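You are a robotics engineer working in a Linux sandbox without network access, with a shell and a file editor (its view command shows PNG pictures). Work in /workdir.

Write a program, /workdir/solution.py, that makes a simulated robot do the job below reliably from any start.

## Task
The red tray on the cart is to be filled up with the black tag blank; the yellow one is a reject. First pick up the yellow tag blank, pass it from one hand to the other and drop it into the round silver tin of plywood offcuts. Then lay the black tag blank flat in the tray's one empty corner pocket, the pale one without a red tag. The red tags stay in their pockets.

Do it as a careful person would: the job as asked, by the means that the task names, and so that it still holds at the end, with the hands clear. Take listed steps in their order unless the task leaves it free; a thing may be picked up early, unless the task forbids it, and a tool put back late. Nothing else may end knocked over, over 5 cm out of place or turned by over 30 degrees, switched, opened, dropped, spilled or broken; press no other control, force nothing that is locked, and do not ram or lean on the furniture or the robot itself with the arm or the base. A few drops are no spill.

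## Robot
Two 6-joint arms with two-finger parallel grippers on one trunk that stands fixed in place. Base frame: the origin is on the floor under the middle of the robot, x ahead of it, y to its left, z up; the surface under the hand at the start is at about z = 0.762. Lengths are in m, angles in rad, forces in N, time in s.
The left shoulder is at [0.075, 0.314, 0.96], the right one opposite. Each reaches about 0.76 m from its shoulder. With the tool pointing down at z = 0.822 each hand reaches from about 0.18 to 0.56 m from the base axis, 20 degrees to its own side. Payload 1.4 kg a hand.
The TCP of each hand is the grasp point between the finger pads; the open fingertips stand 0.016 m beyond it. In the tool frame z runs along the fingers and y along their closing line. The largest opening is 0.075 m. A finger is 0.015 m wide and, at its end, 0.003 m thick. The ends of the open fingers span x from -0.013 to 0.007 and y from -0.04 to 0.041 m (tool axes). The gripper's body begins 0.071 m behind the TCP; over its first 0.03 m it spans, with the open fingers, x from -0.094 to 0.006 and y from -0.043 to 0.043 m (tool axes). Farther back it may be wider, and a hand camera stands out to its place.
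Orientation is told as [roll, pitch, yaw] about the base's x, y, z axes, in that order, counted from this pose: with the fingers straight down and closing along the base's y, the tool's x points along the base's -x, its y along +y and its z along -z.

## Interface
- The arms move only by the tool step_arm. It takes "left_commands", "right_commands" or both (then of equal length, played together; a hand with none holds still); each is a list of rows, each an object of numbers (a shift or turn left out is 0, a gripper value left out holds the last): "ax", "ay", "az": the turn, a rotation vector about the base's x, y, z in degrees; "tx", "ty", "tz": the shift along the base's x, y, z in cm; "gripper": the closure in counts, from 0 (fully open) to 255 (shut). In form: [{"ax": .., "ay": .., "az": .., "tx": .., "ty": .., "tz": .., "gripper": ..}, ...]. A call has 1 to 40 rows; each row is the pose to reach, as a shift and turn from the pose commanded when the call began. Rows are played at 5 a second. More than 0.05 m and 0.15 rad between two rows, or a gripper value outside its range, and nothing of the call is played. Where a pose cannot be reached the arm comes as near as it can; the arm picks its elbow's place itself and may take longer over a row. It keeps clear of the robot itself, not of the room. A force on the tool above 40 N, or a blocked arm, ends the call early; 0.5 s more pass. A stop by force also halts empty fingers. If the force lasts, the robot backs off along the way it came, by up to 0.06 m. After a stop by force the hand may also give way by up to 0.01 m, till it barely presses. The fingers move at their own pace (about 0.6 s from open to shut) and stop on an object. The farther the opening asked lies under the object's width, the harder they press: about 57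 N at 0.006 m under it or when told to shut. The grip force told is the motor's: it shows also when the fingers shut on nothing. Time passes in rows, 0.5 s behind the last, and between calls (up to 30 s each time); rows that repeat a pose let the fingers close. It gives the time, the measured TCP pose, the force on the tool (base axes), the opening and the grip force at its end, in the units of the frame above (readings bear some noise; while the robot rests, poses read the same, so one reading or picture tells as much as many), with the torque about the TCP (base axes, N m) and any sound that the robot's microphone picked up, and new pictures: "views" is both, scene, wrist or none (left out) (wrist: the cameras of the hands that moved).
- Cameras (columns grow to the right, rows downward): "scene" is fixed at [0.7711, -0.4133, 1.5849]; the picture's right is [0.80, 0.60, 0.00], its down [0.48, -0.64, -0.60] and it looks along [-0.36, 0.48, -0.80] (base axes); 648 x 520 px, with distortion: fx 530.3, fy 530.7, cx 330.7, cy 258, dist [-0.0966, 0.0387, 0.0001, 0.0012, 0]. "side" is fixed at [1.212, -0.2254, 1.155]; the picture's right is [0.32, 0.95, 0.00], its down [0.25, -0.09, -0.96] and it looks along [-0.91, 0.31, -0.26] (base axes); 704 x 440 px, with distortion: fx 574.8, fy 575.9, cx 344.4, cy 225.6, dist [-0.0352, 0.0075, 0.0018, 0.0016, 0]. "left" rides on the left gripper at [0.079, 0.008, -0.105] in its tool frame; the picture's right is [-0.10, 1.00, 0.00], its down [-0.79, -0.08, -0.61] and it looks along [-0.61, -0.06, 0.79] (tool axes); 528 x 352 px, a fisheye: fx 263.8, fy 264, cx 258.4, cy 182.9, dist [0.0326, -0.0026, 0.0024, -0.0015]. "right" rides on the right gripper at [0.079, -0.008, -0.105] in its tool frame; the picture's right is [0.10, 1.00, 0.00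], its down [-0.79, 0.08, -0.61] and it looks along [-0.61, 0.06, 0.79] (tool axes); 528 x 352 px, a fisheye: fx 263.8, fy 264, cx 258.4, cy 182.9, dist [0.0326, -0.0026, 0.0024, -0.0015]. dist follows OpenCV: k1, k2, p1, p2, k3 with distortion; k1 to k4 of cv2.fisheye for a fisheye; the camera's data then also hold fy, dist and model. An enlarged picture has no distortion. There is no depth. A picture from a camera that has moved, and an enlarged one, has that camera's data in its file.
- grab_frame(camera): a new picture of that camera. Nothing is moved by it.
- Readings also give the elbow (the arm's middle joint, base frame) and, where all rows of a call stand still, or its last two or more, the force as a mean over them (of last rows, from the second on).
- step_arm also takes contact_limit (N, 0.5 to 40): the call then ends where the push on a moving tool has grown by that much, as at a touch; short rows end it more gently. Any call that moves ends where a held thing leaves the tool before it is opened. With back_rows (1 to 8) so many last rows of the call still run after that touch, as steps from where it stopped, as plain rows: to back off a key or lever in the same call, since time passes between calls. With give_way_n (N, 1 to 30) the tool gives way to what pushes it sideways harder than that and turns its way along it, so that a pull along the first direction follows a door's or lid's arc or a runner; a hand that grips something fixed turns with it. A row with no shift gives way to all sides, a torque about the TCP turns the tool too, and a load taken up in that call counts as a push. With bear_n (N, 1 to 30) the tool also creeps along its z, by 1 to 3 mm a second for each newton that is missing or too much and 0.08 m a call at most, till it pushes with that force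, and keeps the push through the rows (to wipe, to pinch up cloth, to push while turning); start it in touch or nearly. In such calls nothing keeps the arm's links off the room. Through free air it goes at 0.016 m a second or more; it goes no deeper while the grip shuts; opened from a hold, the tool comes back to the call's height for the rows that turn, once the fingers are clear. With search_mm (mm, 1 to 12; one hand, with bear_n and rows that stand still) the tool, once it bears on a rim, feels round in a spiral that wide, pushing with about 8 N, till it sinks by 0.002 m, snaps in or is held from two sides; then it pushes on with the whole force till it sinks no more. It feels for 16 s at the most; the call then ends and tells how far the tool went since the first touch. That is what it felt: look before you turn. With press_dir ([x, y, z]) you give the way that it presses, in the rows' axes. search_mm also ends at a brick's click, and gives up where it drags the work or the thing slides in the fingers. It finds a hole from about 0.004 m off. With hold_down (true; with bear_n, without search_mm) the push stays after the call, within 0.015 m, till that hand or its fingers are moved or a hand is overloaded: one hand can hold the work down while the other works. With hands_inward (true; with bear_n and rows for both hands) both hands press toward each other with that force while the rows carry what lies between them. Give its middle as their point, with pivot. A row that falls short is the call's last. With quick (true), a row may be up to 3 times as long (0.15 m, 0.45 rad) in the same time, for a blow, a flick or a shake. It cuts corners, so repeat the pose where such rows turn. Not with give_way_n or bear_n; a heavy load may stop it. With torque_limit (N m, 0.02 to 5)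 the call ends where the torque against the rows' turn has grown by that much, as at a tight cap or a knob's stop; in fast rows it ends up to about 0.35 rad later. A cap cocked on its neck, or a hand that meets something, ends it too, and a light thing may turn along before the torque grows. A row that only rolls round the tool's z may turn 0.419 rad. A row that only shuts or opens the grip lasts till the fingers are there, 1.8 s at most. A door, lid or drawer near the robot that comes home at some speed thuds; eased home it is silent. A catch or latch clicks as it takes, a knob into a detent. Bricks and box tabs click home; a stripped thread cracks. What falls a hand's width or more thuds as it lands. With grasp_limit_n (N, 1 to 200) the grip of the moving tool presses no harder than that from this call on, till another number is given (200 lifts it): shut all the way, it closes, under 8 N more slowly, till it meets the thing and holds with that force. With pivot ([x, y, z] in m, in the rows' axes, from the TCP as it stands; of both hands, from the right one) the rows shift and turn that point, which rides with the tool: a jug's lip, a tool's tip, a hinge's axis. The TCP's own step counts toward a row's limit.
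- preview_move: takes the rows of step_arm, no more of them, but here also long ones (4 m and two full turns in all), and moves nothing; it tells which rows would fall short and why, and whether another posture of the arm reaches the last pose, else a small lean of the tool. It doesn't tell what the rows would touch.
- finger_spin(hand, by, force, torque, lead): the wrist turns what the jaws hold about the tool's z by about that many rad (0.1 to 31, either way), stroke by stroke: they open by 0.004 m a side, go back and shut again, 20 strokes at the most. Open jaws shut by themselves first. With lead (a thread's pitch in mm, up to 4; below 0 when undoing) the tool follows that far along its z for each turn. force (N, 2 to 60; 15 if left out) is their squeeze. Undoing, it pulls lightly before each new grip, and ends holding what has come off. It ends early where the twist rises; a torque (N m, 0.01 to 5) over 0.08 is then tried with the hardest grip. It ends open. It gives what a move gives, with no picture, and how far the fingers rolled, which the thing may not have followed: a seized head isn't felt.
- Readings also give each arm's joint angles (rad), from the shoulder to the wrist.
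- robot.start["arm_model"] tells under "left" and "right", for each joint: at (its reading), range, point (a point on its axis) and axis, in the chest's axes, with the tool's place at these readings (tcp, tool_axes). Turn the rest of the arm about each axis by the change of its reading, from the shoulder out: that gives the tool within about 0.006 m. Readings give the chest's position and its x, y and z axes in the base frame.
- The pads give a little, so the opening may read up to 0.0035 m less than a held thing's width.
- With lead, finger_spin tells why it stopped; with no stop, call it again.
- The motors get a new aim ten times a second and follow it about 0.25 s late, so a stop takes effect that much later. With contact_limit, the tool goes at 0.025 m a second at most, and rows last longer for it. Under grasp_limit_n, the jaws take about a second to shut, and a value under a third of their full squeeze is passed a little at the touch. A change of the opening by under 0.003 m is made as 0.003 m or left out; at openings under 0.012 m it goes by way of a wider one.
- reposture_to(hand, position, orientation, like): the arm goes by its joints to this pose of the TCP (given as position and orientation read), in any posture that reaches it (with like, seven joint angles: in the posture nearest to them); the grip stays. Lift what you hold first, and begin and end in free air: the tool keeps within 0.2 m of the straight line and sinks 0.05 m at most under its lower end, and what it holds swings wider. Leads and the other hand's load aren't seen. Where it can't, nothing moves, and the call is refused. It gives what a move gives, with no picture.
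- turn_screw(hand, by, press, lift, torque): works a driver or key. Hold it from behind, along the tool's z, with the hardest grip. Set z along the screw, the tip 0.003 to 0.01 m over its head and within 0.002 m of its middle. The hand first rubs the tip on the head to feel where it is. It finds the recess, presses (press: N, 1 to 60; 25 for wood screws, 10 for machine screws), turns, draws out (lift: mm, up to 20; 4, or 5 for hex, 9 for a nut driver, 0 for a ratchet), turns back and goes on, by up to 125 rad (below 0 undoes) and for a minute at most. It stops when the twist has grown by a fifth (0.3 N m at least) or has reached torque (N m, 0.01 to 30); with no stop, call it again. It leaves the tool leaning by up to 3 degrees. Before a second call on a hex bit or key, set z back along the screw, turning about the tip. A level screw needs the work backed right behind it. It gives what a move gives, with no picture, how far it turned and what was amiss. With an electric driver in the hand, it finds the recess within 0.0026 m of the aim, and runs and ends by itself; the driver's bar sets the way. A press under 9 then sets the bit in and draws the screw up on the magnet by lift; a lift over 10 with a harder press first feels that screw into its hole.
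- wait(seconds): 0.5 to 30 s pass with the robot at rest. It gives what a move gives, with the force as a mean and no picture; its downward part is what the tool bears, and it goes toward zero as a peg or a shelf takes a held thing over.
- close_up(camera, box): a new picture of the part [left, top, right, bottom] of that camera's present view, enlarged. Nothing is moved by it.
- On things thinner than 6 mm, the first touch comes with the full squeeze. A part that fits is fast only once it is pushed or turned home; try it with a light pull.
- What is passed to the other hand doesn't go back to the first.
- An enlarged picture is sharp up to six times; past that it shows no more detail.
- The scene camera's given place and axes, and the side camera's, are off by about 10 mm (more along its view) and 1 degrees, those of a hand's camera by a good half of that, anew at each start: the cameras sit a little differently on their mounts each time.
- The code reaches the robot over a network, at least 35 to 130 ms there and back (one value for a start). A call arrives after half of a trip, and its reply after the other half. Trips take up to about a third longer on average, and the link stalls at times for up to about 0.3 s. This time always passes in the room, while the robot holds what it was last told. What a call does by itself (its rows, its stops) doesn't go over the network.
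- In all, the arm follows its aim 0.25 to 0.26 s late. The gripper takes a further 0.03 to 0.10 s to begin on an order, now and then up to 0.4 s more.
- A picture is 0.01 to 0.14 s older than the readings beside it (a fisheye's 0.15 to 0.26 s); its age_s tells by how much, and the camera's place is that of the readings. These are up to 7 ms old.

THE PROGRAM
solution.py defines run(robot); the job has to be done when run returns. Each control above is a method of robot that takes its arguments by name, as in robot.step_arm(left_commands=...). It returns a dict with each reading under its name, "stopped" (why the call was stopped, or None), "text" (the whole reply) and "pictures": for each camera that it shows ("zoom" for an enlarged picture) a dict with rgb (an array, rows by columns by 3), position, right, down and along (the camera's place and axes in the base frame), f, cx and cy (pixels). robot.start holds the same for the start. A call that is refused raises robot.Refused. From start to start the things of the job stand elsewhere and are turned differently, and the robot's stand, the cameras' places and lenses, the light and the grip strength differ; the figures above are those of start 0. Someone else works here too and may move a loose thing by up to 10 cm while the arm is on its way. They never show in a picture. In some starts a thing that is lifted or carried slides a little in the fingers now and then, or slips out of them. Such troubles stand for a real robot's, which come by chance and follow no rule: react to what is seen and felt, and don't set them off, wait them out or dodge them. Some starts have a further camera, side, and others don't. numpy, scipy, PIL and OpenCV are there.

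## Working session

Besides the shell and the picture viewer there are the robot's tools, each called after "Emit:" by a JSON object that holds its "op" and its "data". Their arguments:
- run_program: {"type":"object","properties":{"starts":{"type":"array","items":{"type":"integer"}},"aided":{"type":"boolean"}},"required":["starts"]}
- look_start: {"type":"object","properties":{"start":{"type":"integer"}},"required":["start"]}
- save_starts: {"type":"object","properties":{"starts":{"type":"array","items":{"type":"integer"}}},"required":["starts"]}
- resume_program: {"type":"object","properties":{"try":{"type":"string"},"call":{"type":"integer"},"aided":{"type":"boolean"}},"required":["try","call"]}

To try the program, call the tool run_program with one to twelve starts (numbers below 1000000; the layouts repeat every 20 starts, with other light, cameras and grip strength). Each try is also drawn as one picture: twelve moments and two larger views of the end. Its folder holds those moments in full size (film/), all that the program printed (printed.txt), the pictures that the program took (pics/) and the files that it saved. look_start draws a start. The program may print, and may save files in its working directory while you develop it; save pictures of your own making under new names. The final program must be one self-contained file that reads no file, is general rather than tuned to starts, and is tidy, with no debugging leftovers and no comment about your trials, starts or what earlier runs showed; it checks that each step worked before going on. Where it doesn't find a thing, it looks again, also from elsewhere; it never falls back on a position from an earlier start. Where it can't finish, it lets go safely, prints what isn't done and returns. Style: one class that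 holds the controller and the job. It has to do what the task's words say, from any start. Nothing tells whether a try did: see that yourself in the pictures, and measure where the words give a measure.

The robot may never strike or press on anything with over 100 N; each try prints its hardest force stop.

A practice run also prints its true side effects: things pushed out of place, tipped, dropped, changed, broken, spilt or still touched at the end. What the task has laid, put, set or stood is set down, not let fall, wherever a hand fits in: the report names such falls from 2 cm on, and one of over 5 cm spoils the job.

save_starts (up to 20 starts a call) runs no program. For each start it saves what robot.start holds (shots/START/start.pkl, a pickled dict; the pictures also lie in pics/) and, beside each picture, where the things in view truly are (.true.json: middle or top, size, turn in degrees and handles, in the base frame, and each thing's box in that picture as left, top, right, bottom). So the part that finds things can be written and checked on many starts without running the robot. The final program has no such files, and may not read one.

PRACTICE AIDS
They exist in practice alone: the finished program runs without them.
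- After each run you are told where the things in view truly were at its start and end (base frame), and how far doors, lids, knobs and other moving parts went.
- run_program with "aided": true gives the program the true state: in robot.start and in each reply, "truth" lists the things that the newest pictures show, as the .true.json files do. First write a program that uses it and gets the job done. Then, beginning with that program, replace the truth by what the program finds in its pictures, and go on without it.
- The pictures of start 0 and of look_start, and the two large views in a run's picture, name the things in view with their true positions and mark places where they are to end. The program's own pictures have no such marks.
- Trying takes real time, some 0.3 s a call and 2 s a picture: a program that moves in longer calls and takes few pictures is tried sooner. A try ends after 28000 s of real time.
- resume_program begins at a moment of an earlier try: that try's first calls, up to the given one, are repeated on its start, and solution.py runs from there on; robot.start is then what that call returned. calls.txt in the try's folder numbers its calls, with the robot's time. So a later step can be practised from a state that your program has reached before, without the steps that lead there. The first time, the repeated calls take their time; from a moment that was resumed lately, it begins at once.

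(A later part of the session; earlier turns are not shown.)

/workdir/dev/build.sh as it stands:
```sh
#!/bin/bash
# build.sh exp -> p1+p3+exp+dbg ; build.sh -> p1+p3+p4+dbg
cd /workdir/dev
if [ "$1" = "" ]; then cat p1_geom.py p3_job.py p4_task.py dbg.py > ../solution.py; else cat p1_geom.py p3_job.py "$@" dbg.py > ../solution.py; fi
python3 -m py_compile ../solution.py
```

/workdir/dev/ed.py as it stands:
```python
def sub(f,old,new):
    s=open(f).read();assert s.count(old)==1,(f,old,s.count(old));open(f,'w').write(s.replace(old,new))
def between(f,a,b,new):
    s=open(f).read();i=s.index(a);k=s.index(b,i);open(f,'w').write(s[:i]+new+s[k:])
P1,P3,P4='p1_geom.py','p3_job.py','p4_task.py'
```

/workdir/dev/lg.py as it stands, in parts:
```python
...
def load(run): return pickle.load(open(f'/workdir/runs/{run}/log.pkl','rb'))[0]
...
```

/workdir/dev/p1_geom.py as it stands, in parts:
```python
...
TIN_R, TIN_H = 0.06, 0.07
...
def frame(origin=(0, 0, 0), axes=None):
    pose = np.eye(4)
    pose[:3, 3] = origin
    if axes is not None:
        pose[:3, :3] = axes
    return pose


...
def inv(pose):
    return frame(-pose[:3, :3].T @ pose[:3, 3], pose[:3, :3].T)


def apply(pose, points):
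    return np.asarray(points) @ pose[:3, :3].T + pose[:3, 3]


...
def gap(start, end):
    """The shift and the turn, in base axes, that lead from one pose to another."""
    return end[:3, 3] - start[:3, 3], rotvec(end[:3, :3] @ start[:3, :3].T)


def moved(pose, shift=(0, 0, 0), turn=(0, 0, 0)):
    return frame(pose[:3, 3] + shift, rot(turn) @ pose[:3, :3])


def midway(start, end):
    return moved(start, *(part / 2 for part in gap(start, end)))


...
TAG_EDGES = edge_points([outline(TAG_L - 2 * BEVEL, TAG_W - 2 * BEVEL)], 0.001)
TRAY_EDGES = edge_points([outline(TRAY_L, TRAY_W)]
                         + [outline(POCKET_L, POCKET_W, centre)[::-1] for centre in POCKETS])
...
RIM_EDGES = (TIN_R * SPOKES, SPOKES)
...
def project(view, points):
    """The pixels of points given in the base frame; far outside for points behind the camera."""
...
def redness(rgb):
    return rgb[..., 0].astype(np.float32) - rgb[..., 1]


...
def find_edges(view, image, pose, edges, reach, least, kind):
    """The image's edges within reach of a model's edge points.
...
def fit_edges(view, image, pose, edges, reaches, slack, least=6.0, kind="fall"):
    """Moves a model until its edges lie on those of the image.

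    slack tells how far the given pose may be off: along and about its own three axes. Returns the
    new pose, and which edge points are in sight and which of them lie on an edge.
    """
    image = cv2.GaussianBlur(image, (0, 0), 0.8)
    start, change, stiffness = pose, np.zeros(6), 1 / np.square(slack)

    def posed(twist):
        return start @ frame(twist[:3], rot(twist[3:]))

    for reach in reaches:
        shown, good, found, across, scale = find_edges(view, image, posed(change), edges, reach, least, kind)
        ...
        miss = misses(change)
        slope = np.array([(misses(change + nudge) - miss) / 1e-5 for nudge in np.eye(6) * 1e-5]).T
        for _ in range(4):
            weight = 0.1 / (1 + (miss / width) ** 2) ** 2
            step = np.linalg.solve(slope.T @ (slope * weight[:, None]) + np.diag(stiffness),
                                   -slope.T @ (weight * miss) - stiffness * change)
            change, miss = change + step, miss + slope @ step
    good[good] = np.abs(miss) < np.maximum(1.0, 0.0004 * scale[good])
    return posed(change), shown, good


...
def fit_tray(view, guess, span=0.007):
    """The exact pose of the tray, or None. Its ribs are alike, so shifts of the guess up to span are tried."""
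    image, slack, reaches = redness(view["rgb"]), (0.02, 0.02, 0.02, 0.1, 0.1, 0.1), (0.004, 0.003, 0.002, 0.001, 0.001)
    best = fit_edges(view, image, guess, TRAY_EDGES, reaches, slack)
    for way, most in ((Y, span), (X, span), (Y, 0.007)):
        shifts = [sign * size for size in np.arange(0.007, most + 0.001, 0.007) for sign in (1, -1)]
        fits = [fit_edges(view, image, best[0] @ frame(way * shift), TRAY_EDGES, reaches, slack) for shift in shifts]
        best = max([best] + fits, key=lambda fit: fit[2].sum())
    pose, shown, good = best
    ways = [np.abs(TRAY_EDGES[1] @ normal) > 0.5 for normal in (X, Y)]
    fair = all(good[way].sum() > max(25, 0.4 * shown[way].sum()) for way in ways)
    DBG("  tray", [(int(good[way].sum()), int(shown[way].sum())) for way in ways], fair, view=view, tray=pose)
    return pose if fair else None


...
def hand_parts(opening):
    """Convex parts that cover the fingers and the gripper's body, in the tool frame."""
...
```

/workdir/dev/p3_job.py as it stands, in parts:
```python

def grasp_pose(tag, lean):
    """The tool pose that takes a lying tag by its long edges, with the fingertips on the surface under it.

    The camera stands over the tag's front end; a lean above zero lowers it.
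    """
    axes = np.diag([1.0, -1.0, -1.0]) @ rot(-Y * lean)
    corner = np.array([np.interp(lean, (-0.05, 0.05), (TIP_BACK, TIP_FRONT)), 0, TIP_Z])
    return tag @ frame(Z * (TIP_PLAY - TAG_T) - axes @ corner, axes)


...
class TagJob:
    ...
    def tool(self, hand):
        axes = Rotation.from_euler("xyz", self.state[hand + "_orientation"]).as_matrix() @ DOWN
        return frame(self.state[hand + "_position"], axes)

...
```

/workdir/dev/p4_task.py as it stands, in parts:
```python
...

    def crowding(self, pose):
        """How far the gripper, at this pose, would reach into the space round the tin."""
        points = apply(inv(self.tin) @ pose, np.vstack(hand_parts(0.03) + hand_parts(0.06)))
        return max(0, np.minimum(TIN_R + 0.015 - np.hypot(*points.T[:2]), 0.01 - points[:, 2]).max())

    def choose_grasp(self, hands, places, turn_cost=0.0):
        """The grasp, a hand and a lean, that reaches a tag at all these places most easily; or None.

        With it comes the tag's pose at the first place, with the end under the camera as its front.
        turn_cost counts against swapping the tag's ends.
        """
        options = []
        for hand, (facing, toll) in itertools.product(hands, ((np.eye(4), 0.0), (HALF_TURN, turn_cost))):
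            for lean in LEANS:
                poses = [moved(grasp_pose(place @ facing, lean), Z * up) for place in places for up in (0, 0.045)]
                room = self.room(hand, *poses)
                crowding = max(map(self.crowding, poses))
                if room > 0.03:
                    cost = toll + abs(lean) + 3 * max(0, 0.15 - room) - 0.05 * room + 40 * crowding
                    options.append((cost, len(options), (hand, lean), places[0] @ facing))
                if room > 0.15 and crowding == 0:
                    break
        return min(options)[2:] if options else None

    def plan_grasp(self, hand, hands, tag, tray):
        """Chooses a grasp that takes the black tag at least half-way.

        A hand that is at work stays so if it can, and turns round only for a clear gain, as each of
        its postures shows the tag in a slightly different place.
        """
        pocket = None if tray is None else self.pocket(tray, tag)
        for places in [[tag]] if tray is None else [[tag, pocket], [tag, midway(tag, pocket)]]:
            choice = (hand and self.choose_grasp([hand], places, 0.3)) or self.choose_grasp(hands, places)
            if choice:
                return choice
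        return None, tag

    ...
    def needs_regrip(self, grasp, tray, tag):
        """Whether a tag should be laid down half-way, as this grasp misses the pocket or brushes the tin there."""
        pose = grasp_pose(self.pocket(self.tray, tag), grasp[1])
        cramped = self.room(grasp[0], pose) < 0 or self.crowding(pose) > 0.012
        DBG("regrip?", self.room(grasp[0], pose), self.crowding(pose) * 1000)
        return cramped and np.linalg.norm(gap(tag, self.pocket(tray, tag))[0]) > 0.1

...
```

View /workdir/dev/v419.png

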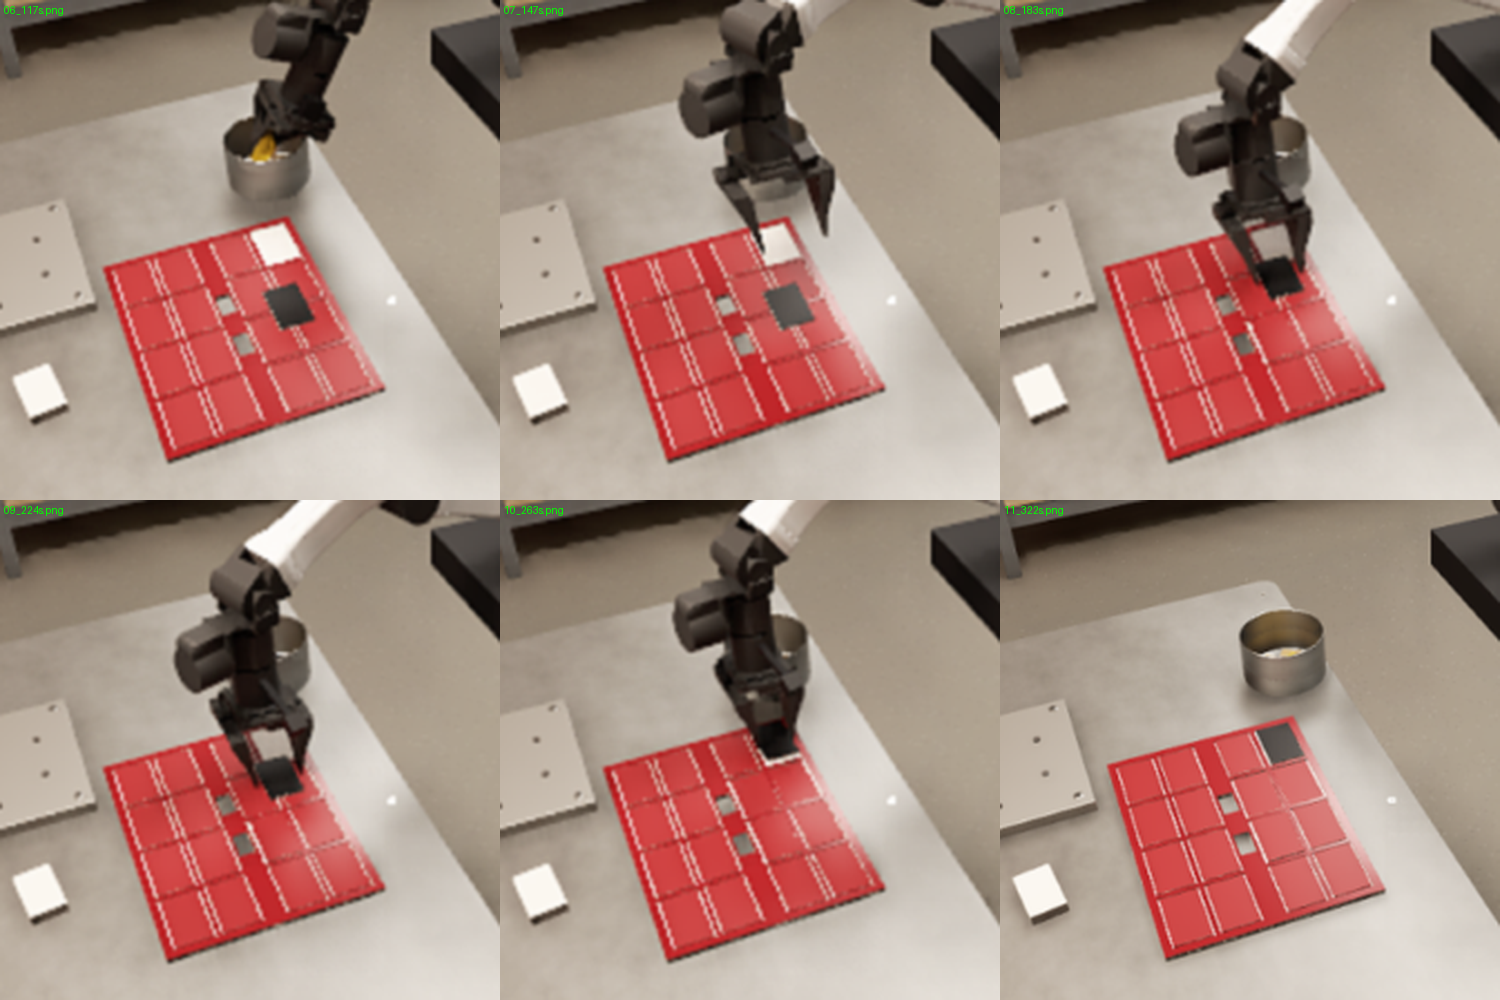

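View /workdir/dev/v.png

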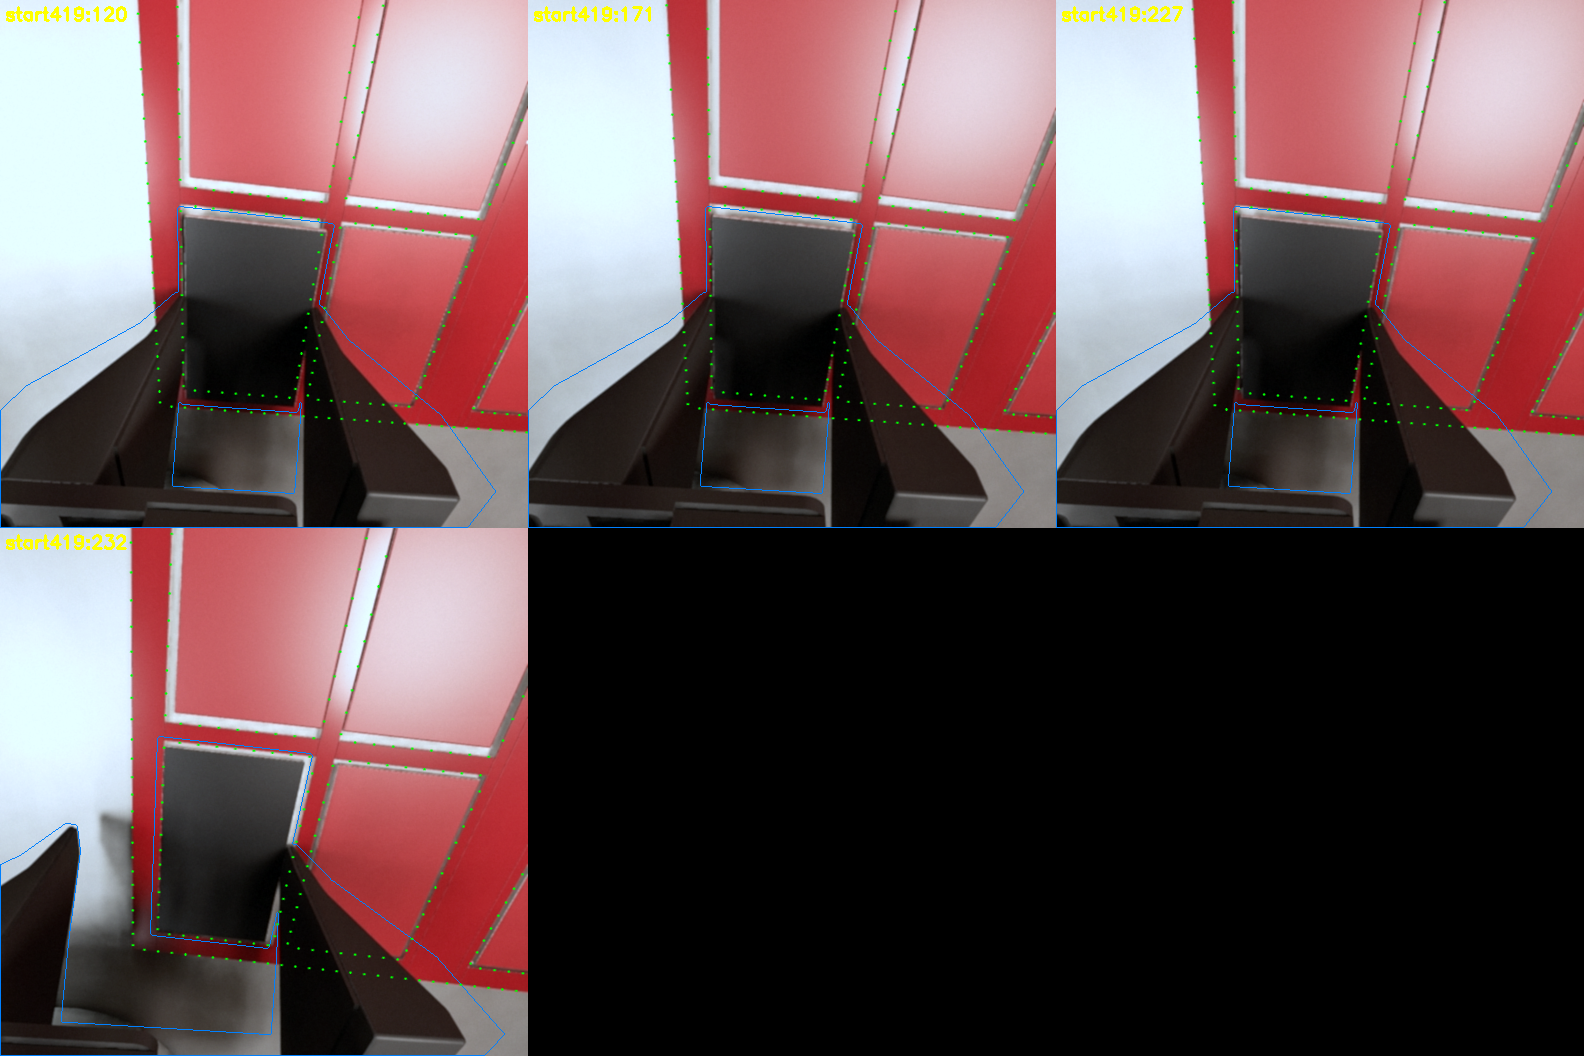

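```bash
cd /workdir/dev; grep -n "DBG" p1_geom.py; sed -n '/def drop_in_tin/,/def yellow_in_tin/p' p4_task.py; cat > t22.py <<'E'
import sys,pickle,glob
from p1_geom import *
import p1_geom
p1_geom.DBG=lambda *a,**k:None
bins=[0,150,250,350,500,700,1000,1500,1e9]
tot=np.zeros((2,len(bins)-1));rows=[]
for d in sorted(glob.glob('/workdir/runs/02[248]_*')):
    L=pickle.load(open(d+'/log.pkl','rb'))[0]
    for i,(a,k,s) in enumerate(L):
        if a and a[0]=='  tray' and k.get('tray') is not None:
            v=dict(k['view']);v['free']=v['free'].astype(np.float32)
            im=cv2.GaussianBlur(redness(v['rgb']),(0,0),0.8)
            shown,good,found,across,scale=find_edges(v,im,k['tray'],TRAY_EDGES,0.001,6.0,'fall')
            px=project(v,apply(k['tray'],TRAY_EDGES[0]))
            good=good&(np.abs(((px-found)*across).sum(1))<np.maximum(1,0.0004*scale))
            tot[0]+=np.histogram(scale[good],bins)[0];tot[1]+=np.histogram(scale[shown],bins)[0]
            ways=[np.abs(TRAY_EDGES[1]@n)>0.5 for n in (X,Y)]
            r=[min(good[w&(scale>S)].sum()/max(1,shown[w&(scale>S)].sum()) for w in ways) for S in (0,350,500,700)]
            n=[min(good[w&(scale>S)].sum() for w in ways) for S in (0,350,500,700)]
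            rows.append((r,n,d[-12:],i,a[-1]))
print(bins);print((tot[0]/np.maximum(tot[1],1)).round(2),tot[1])
for j in range(4):
    print('S',j)
    for r,n,d,i,ok in sorted(rows,key=lambda x:x[0][j])[:7]:print('  ',np.round(r,2),[int(x) for x in n],d,i,ok)
    print('   min n',min(x[1][j] for x in rows))
E
python3 t22.py; python3 - <<'E'
import glob,re
for d in sorted(glob.glob('/workdir/runs/02[0248]_*')):
    F=[]
    for l in open(d+'/dbg.txt'):
        if ' fine ' in l:
            m=re.findall(r'\[([^\]|]*)\]',l)
            F.append((float(m[0].split()[2]),float(m[2].split(',')[2])))
    if F: print(d[-12:],len(F),'Fz first %.1f max %.1f last %.1f'%(F[0][1],max(f[1] for f in F),F[-1][1]),'h last %.1f min %.1f'%(F[-1][0],min(f[0] for f in F)))
E
```

```text
15:def DBG(*a, **k): pass
391:    DBG("  tag", colour, "fixed" * fixed, shown.sum(), [int(good[side].sum()) for side in sides], fair, [int(f[2].sum()) for f in fits] if len(fits) > 1 else "", view=view, tag=pose)
406:    DBG("  tray", [(int(good[way].sum()), int(shown[way].sum())) for way in ways], fair, view=view, tray=pose)
422:    DBG("  tin", pose[:3, 3] * 1000, np.degrees(pose[:2, 2]), good.sum(), shown.sum(), fair, view=view, points=apply(pose, RIM_EDGES[0]))
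    def drop_in_tin(self, hand, held):
        """Lowers the tag into the tin and lets it go. Tells whether it was in the hand till then."""
        self.rise(hand, 0.93)
        for tin in itertools.chain([self.tin], self.tin_sightings([hand])):
            self.hover(hand, self.drop_pose(hand, held, tin), 0.12)
            tin = self.see_tin(hand, tin)[1]
            for height in (0.07, 0.035, 0.0):
                if tin is not None and self.holds_tag(hand):
                    tin = self.advance(hand, moved(self.drop_pose(hand, held, tin), tin[:3, 2] * height), tin, 0.004)
                    tin = None if tin is None else self.see_tin(hand, tin)[1]
            if not self.holds_tag(hand):
                return False
            if tin is not None and np.linalg.norm(gap(self.tool(hand), self.drop_pose(hand, held, tin))[0]) < 0.012:
                DBG("release", gap(self.tool(hand), self.drop_pose(hand, held, tin))[0] * 1000, self.state[hand + "_wrist_force"])
                self.grip(hand, self.opening(hand) + (0.012 if self.holds_edges(hand) else 0.025))
                DBG("released", self.state[hand + "_wrist_force"], self.see_tin(hand, tin)[1] is None)
                return True
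            self.rise(hand, 0.96)
            self.park(hand)
        raise RuntimeError("the tin was not found")

    def yellow_in_tin(self, hand, held):
[0, 150, 250, 350, 500, 700, 1000, 1500, 1000000000.0]
[0.   0.57 0.44 0.34 0.59 0.72 0.8  0.9 ] [    0.   919.  2398.  3352.  4876. 13640. 21978. 66305.]
S 0
   [0.37 0.29 0.55 0.55] [79, 46, 42, 42] 028_start319 115 False
   [0.37 0.3  0.56 0.56] [82, 48, 45, 45] 028_start319 171 False
   [0.38 0.33 0.58 0.58] [92, 58, 55, 55] 028_start319 143 False
   [0.43 0.38 0.65 0.65] [108, 72, 66, 66] 028_start319 201 True
   [0.45 0.44 0.57 0.71] [144, 115, 114, 84] 028_start319 204 True
   [0.45 0.56 0.77 0.78] [143, 106, 95, 95] 028_start399 127 True
   [0.46 0.59 0.68 0.7 ] [117, 106, 88, 88] 028_start319 212 True
   min n 47
S 1
   [0.37 0.29 0.55 0.55] [79, 46, 42, 42] 028_start319 115 False
   [0.37 0.3  0.56 0.56] [82, 48, 45, 45] 028_start319 171 False
   [0.38 0.33 0.58 0.58] [92, 58, 55, 55] 028_start319 143 False
   [0.46 0.35 0.41 0.64] [195, 128, 126, 117] 022_start119 88 True
   [0.43 0.38 0.65 0.65] [108, 72, 66, 66] 028_start319 201 True
   [0.45 0.44 0.57 0.71] [144, 115, 114, 84] 028_start319 204 True
   [0.54 0.45 0.52 0.7 ] [239, 168, 165, 144] 028_start319 177 True
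   min n 46
S 2
   [0.46 0.35 0.41 0.64] [195, 128, 126, 117] 022_start119 88 True
   [0.51 0.51 0.51 0.51] [145, 145, 145, 145] 022_start119 64 True
   [0.53 0.47 0.51 0.68] [237, 164, 164, 146] 028_start319 93 True
   [0.54 0.45 0.52 0.7 ] [239, 168, 165, 144] 028_start319 177 True
   [0.55 0.47 0.53 0.67] [248, 175, 171, 149] 028_start319 121 True
   [0.37 0.29 0.55 0.55] [79, 46, 42, 42] 028_start319 115 False
   [0.57 0.48 0.56 0.7 ] [256, 183, 179, 154] 028_start319 149 True
   min n 42
S 3
   [0.51 0.51 0.51 0.51] [145, 145, 145, 145] 022_start119 64 True
   [0.37 0.29 0.55 0.55] [79, 46, 42, 42] 028_start319 115 False
   [0.37 0.3  0.56 0.56] [82, 48, 45, 45] 028_start319 171 False
   [0.38 0.33 0.58 0.58] [92, 58, 55, 55] 028_start319 143 False
   [0.62 0.62 0.62 0.62] [67, 67, 67, 67] 022_start112 105 True
   [0.61 0.61 0.6  0.63] [271, 271, 214, 181] 028_start419 88 True
   [0.46 0.35 0.41 0.64] [195, 128, 126, 117] 022_start119 88 True
   min n 42
020_start100 7 Fz first -1.5 max 0.7 last 0.5 h last 5.4 min 5.4
020_start101 16 Fz first -0.8 max 2.2 last -0.1 h last 3.1 min 2.6
020_start102 12 Fz first -2.0 max 0.9 last 0.9 h last 4.8 min 4.8
020_start103 10 Fz first -2.4 max 2.1 last 0.0 h last 4.2 min 3.0
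020_start104 8 Fz first -1.9 max 0.5 last 0.0 h last 5.2 min 4.6
020_start105 9 Fz first -1.1 max 0.8 last 0.8 h last 3.5 min 3.1
020_start106 31 Fz first -0.4 max 1.4 last -1.5 h last 3.6 min 2.3
020_start107 30 Fz first -2.2 max 1.0 last -0.4 h last 3.6 min 3.0
020_start108 19 Fz first -0.5 max 1.9 last -0.1 h last 3.0 min 2.9
020_start109 9 Fz first -2.8 max 2.1 last -1.2 h last 4.4 min 4.3
020_start110 11 Fz first -2.6 max 0.6 last 0.6 h last 4.2 min 3.7
020_start111 10 Fz first -2.9 max 1.1 last 1.1 h last 4.5 min 4.0
022_start112 15 Fz first -1.1 max 2.2 last 1.9 h last 3.5 min 3.5
022_start113 29 Fz first -2.3 max 2.0 last 0.9 h last 3.4 min 3.0
022_start114 27 Fz first -0.9 max 2.0 last -0.9 h last 5.0 min 2.6
022_start115 23 Fz first -2.0 max 2.1 last 0.6 h last 3.3 min 2.9
022_start116 57 Fz first -2.8 max 2.1 last -1.3 h last 3.7 min 2.5
022_start117 21 Fz first -2.3 max 2.4 last 0.8 h last 4.6 min 2.7
022_start118 10 Fz first -3.0 max 1.0 last 0.1 h last 3.8 min 3.5
022_start119 46 Fz first -2.1 max 2.1 last -0.2 h last 4.0 min 1.9
022_start142 16 Fz first -0.3 max 1.3 last 1.3 h last 4.2 min 4.2
022_start145 26 Fz first -1.4 max 2.0 last -0.2 h last 3.3 min 2.9
024_start200 13 Fz first -1.8 max 1.6 last 0.0 h last 3.4 min 3.2
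024_start203 36 Fz first -1.4 max 1.6 last 1.4 h last 4.5 min 2.6
024_start206 30 Fz first -2.3 max 2.0 last 0.8 h last 3.0 min 2.7
024_start207 9 Fz first -1.3 max 1.6 last 0.5 h last 3.7 min 3.7
024_start208 21 Fz first -2.7 max 1.3 last -1.1 h last 4.9 min 3.0
024_start210 9 Fz first -2.3 max 2.4 last 0.7 h last 4.3 min 3.8
024_start213 21 Fz first -1.4 max 1.2 last 0.3 h last 4.5 min 3.3
024_start217 35 Fz first -2.0 max 1.5 last 0.5 h last 4.5 min 2.6
028_start319 12 Fz first 0.4 max 0.5 last 0.5 h last 3.3 min 2.7
028_start339 51 Fz first -1.3 max 3.2 last 1.0 h last 3.7 min 2.4
028_start359 6 Fz first -1.0 max -0.1 last -1.3 h last 5.6 min 5.1
028_start379 15 Fz first -1.1 max 1.5 last 0.1 h last 4.2 min 4.2
028_start399 9 Fz first -1.1 max 1.5 last 1.0 h last 5.1 min 4.8
028_start419 86 Fz first -1.8 max 30.5 last 29.2 h last 5.5 min 5.1
```

```bash
cd /workdir/dev && python3 - <<'E'
from ed import *
sub(P1,'''    new pose, and which edge points are in sight and which of them lie on an edge.
''','''    new pose, which edge points are in clear sight (not tiny and far off) and which lie on an edge.
''')
sub(P1,'    return posed(change), shown, good\n','    return posed(change), shown & (scale > 700), good\n')
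sub(P1,'''    ways = [np.abs(TRAY_EDGES[1] @ normal) > 0.5 for normal in (X, Y)]
    fair = all(good[way].sum() > max(25, 0.4 * shown[way].sum()) for way in ways)
''','''    ways = [shown & (np.abs(TRAY_EDGES[1] @ normal) > 0.5) for normal in (X, Y)]
    fair = all(good[way].sum() > max(25, 0.4 * way.sum()) for way in ways)
''')
sub(P4,'''    def crowding(self, pose):
        """How far the gripper, at this pose, would reach into the space round the tin."""
        points = apply(inv(self.tin) @ pose, np.vstack(hand_parts(0.03) + hand_parts(0.06)))
        return max(0, np.minimum(TIN_R + 0.015 - np.hypot(*points.T[:2]), 0.01 - points[:, 2]).max())

''','')
sub(P1,'def grasp_pose(tag, lean):','''def crowding(pose, tin):
    """How far the gripper, at this pose, would reach into the space round the tin."""
    points = apply(inv(tin) @ pose, np.vstack(hand_parts(0.03) + hand_parts(0.06)))
    return max(0, np.minimum(TIN_R + 0.015 - np.hypot(*points.T[:2]), 0.01 - points[:, 2]).max())


def grasp_pose(tag, lean):''')
sub(P4,'def choose_grasp(self, hands, places, turn_cost=0.0):','def choose_grasp(self, hands, places, tin, turn_cost=0.0):')
sub(P4,'                crowding = max(map(self.crowding, poses))\n','                overlap = max(crowding(pose, tin) for pose in poses)\n')
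sub(P4,'+ 40 * crowding','+ 40 * overlap')
sub(P4,'room > 0.15 and crowding == 0','room > 0.15 and overlap == 0')
between(P4,'        pocket = None if tray is None else self.pocket(tray, tag)\n','            if choice:','''        tin, plans = self.tin, [[tag]]
        if tray is not None:
            pocket = self.pocket(tray, tag)
            tin = moved(self.tin, gap(self.pocket(self.tray, tag), pocket)[0])      # as it stands to the pocket
            plans = [[tag, pocket], [tag, midway(tag, pocket)]]
        for places in plans:
            choice = (hand and self.choose_grasp([hand], places, tin, 0.3)) or self.choose_grasp(hands, places, tin)
''')
sub(P4,'or self.crowding(pose) > 0.012','or crowding(pose, self.tin) > 0.012')
sub(P4,'self.crowding(pose) * 1000)','crowding(pose, self.tin) * 1000)')
E
sed -n '/def choose_meeting/,/def pinch/p;/def carry_to_pocket/,/def needs_regrip/p' p4_task.py
cat > t23.py <<'E'
import pickle,glob
from p1_geom import *
for kind in ('  tag','  tin'):
    out=[]
    for d in sorted(glob.glob('/workdir/runs/02[0248]_*')):
        L=pickle.load(open(d+'/log.pkl','rb'))[0]
        for i,(a,k,s) in enumerate(L):
            if a and a[0]==kind:
                v=dict(k['view']);v['free']=v['free'].astype(np.float32)
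                if kind=='  tag': pose,E=k['tag'],TAG_EDGES
                else: pose,E=frame(k['points'].mean(0)),RIM_EDGES
                shown,good,found,across,scale=find_edges(v,v['free'],pose,E,0.001,6.0,'fall')
                if shown.any(): out.append(((scale[shown]<700).mean().round(2),d[-12:],i))
    print(kind,len(out),sum(o[0]>0 for o in out),sorted(out)[-6:])
E
python3 t23.py
```

```text
    def choose_meeting(self, giver, taker, held):
        """Where the tag is passed: its free end rises towards the taker, low over the cart, away from the tin."""
        options, base = [], self.chain[taker]["point"][0]
        for x in (0.44, 0.4):
            for y in np.arange(-0.15, 0.21, 0.05):
                for swing in (0, -0.3, 0.3):
                    tag = lying(x, y, 0.88, np.arctan2(base[1] - y, base[0] - x) + swing) @ frame(axes=rot(-Y * 0.75))
                    room = self.room(giver, tag @ inv(held))
                    for side in (1, -1) if room > 0 else ():
                        both = min(room, self.room(taker, *(pinch_pose(tag, side, away) for away in (0, 1.3))))
                        crowding = max(0, 0.2 - np.linalg.norm(gap(tag, self.tin)[0][:2]))
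                        if both > 0.05:
                            options.append((min(both, 0.3) - 5 * crowding + x - 0.2 * abs(y), len(options), tag, side))
        if not options:
            raise RuntimeError("the hands cannot meet")
        return max(options)[2:]

    def pinch(self, taker, tag, side):
    def carry_to_pocket(self, hand, tray, held):
        """Steers the held tag, low over the tray, to just above the pocket. Returns the tray's pose, or None.

        It aims a little away from the camera, in whose slanting view the tag's front end seems to have more room.
        """
        tips = [(x, y * TAG_W / 2, TIP_Z) for x in (TIP_BACK, TIP_FRONT) for y in (-1, 1)]
        for step in range(16):
            held = self.in_hand(hand, "black", held)
            if held is None:
                return None
            tag = self.tool(hand) @ held
            tray = self.see_tray(hand, tray, tag)
            if tray is None:
                return None
            pocket = self.pocket(tray, tag) @ frame(-X * 0.0003)
            low = max(TAG_T, TIP_PLAY - apply(inv(held), tips)[:, 2].min()) + 0.001
            wanted = 0.0008 - 0.0001 * max(0, step - 8)

            def ready():
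                margin, heights = seating(pocket, self.tool(hand) @ held)
                DBG("   fine", (inv(pocket) @ self.tool(hand) @ held)[:3, 3] * 1000, np.degrees(rotvec((inv(pocket) @ self.tool(hand) @ held)[:3, :3])), margin * 1000, low * 1000, self.state[hand + "_wrist_force"])
                return margin > wanted and heights.mean() < low + 0.0015

            if ready():
                break
            margin = seating(pocket, tag)[0]
            if margin < -0.004:
                shift, turn = gap(tag, pocket @ frame(Z * (low + (0.004 if margin > -0.04 else CARRY))))
                share = min(1, 0.045 / np.linalg.norm(shift), 0.4 / np.linalg.norm(turn))
                tray = self.advance(hand, moved(tag, shift * share, turn * share) @ inv(held), tray, 0.002)
                if tray is None:
                    return None
                continue
            for _ in range(6):
                shift, turn = gap(self.tool(hand), pocket @ frame(Z * low) @ inv(held))
                if not self.nudge(hand, 0.7 * shift, 0.7 * turn) or ready():
                    break
        return tray

    def needs_regrip(self, grasp, tray, tag):
  tag 1366 33 [(np.float64(0.19), '022_start118', 43), (np.float64(0.19), '022_start142', 34), (np.float64(0.19), '024_start206', 27), (np.float64(0.19), '028_start319', 41), (np.float64(0.19), '028_start339', 33), (np.float64(0.19), '028_start419', 36)]
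  tin 258 0 [(np.float64(0.0), '028_start419', 41), (np.float64(0.0), '028_start419', 42), (np.float64(0.0), '028_start419', 43), (np.float64(0.0), '028_start419', 44), (np.float64(0.0), '028_start419', 46), (np.float64(0.0), '028_start419', 48)]Traceback (most recent call last):
  File "<stdin>", line 17, in <module>
  File "/workdir/dev/ed.py", line 2, in sub
    s=open(f).read();assert s.count(old)==1,(f,old,s.count(old));open(f,'w').write(s.replace(old,new))
                            ^^^^^^^^^^^^^^^
AssertionError: ('p1_geom.py', 'def grasp_pose(tag, lean):', 0)
```

```bash
cd /workdir/dev && grep -n "def grasp_pose" *.py | head; python3 - <<'E'
from ed import *
sub(P3,'def grasp_pose(tag, lean):','''def crowding(pose, tin):
    """How far the gripper, at this pose, would reach into the space round the tin."""
    points = apply(inv(tin) @ pose, np.vstack(hand_parts(0.03) + hand_parts(0.06)))
    return max(0, np.minimum(TIN_R + 0.015 - np.hypot(*points.T[:2]), 0.01 - points[:, 2]).max())


def grasp_pose(tag, lean):''')
sub(P4,'def choose_grasp(self, hands, places, turn_cost=0.0):','def choose_grasp(self, hands, places, tin, turn_cost=0.0):')
sub(P4,'                crowding = max(map(self.crowding, poses))\n','                overlap = max(crowding(pose, tin) for pose in poses)\n')
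sub(P4,'+ 40 * crowding','+ 40 * overlap')
sub(P4,'room > 0.15 and crowding == 0','room > 0.15 and overlap == 0')
between(P4,'        pocket = None if tray is None else self.pocket(tray, tag)\n','            if choice:','''        tin, plans = self.tin, [[tag]]
        if tray is not None:
            pocket = self.pocket(tray, tag)
            tin = moved(self.tin, gap(self.pocket(self.tray, tag), pocket)[0])      # as it stands to the pocket
            plans = [[tag, pocket], [tag, midway(tag, pocket)]]
        for places in plans:
            choice = (hand and self.choose_grasp([hand], places, tin, 0.3)) or self.choose_grasp(hands, places, tin)
''')
sub(P4,'or self.crowding(pose) > 0.012','or crowding(pose, self.tin) > 0.012')
sub(P4,'self.crowding(pose) * 1000)','crowding(pose, self.tin) * 1000)')
sub(P4,'                        crowding = max(0, 0.2 -','                        nearness = max(0, 0.2 -')
sub(P4,'- 5 * crowding + x','- 5 * nearness + x')
sub(P4,'''    def carry_to_pocket(self''','''    def rests(self, hand):
        """Whether a hand bears on something under it."""
        return self.state[hand + "_wrist_force"][2] > 5

    def carry_to_pocket(self''')
sub(P4,'''                return margin > wanted and heights.mean() < low + 0.0015
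''','''                return margin > wanted and heights.mean() < low + (0.005 if self.rests(hand) else 0.0015)
''')
sub(P4,'''                shift, turn = gap(self.tool(hand), pocket @ frame(Z * low) @ inv(held))
''','''                shift, turn = gap(self.tool(hand), pocket @ frame(Z * low) @ inv(held))
                if self.rests(hand):
                    shift[2] = max(shift[2], 0)
''')
E
./build.sh; grep -h "tag .*False" ../runs/02[0248]_*/dbg.txt | cut -c1-110 | head -20; sed -n '/def choose_grasp/,/def approach/p' p4_task.py
```

```text
e5.py:2:between(P3,"def grasp_pose(tag, side, lean):","    corner = np.array",'''def grasp_pose(tag, lean):
final_v1.py:463:def grasp_pose(tag, lean):
p3_job.py:3:def grasp_pose(tag, lean):
[38|9]   tag yellow  236 [0, 64, 0, 65] False 
[39|9]   tag yellow  236 [0, 0, 0, 0] False 
[41|9]   tag yellow  236 [0, 0, 0, 0] False 
[42|11]   tag yellow  236 [0, 0, 0, 0] False 
[37|11]   tag yellow  236 [0, 0, 0, 0] False 
[37|13]   tag yellow  164 [0, 63, 45, 56] False [163, 164, 162]
[39|11]   tag yellow  236 [0, 0, 0, 0] False 
[40|9]   tag yellow  236 [0, 0, 0, 0] False 
[36|9]   tag yellow  236 [0, 65, 0, 64] False 
[41|13]   tag yellow  236 [0, 66, 0, 66] False 
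[42|11]   tag yellow  236 [0, 0, 0, 0] False 
[72|30]   tag yellow fixed 190 [3, 51, 0, 49] False 
    def choose_grasp(self, hands, places, tin, turn_cost=0.0):
        """The grasp, a hand and a lean, that reaches a tag at all these places most easily; or None.

        With it comes the tag's pose at the first place, with the end under the camera as its front.
        turn_cost counts against swapping the tag's ends.
        """
        options = []
        for hand, (facing, toll) in itertools.product(hands, ((np.eye(4), 0.0), (HALF_TURN, turn_cost))):
            for lean in LEANS:
                poses = [moved(grasp_pose(place @ facing, lean), Z * up) for place in places for up in (0, 0.045)]
                room = self.room(hand, *poses)
                overlap = max(crowding(pose, tin) for pose in poses)
                if room > 0.03:
                    cost = toll + abs(lean) + 3 * max(0, 0.15 - room) - 0.05 * room + 40 * overlap
                    options.append((cost, len(options), (hand, lean), places[0] @ facing))
                if room > 0.15 and overlap == 0:
                    break
        return min(options)[2:] if options else None

    def plan_grasp(self, hand, hands, tag, tray):
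        """Chooses a grasp that takes the black tag at least half-way.

        A hand that is at work stays so if it can, and turns round only for a clear gain, as each of
        its postures shows the tag in a slightly different place.
        """
        tin, plans = self.tin, [[tag]]
        if tray is not None:
            pocket = self.pocket(tray, tag)
            tin = moved(self.tin, gap(self.pocket(self.tray, tag), pocket)[0])      # as it stands to the pocket
            plans = [[tag, pocket], [tag, midway(tag, pocket)]]
        for places in plans:
            choice = (hand and self.choose_grasp([hand], places, tin, 0.3)) or self.choose_grasp(hands, places, tin)
            if choice:
                return choice
        return None, tag

    def approach(self, colour, hands):
```

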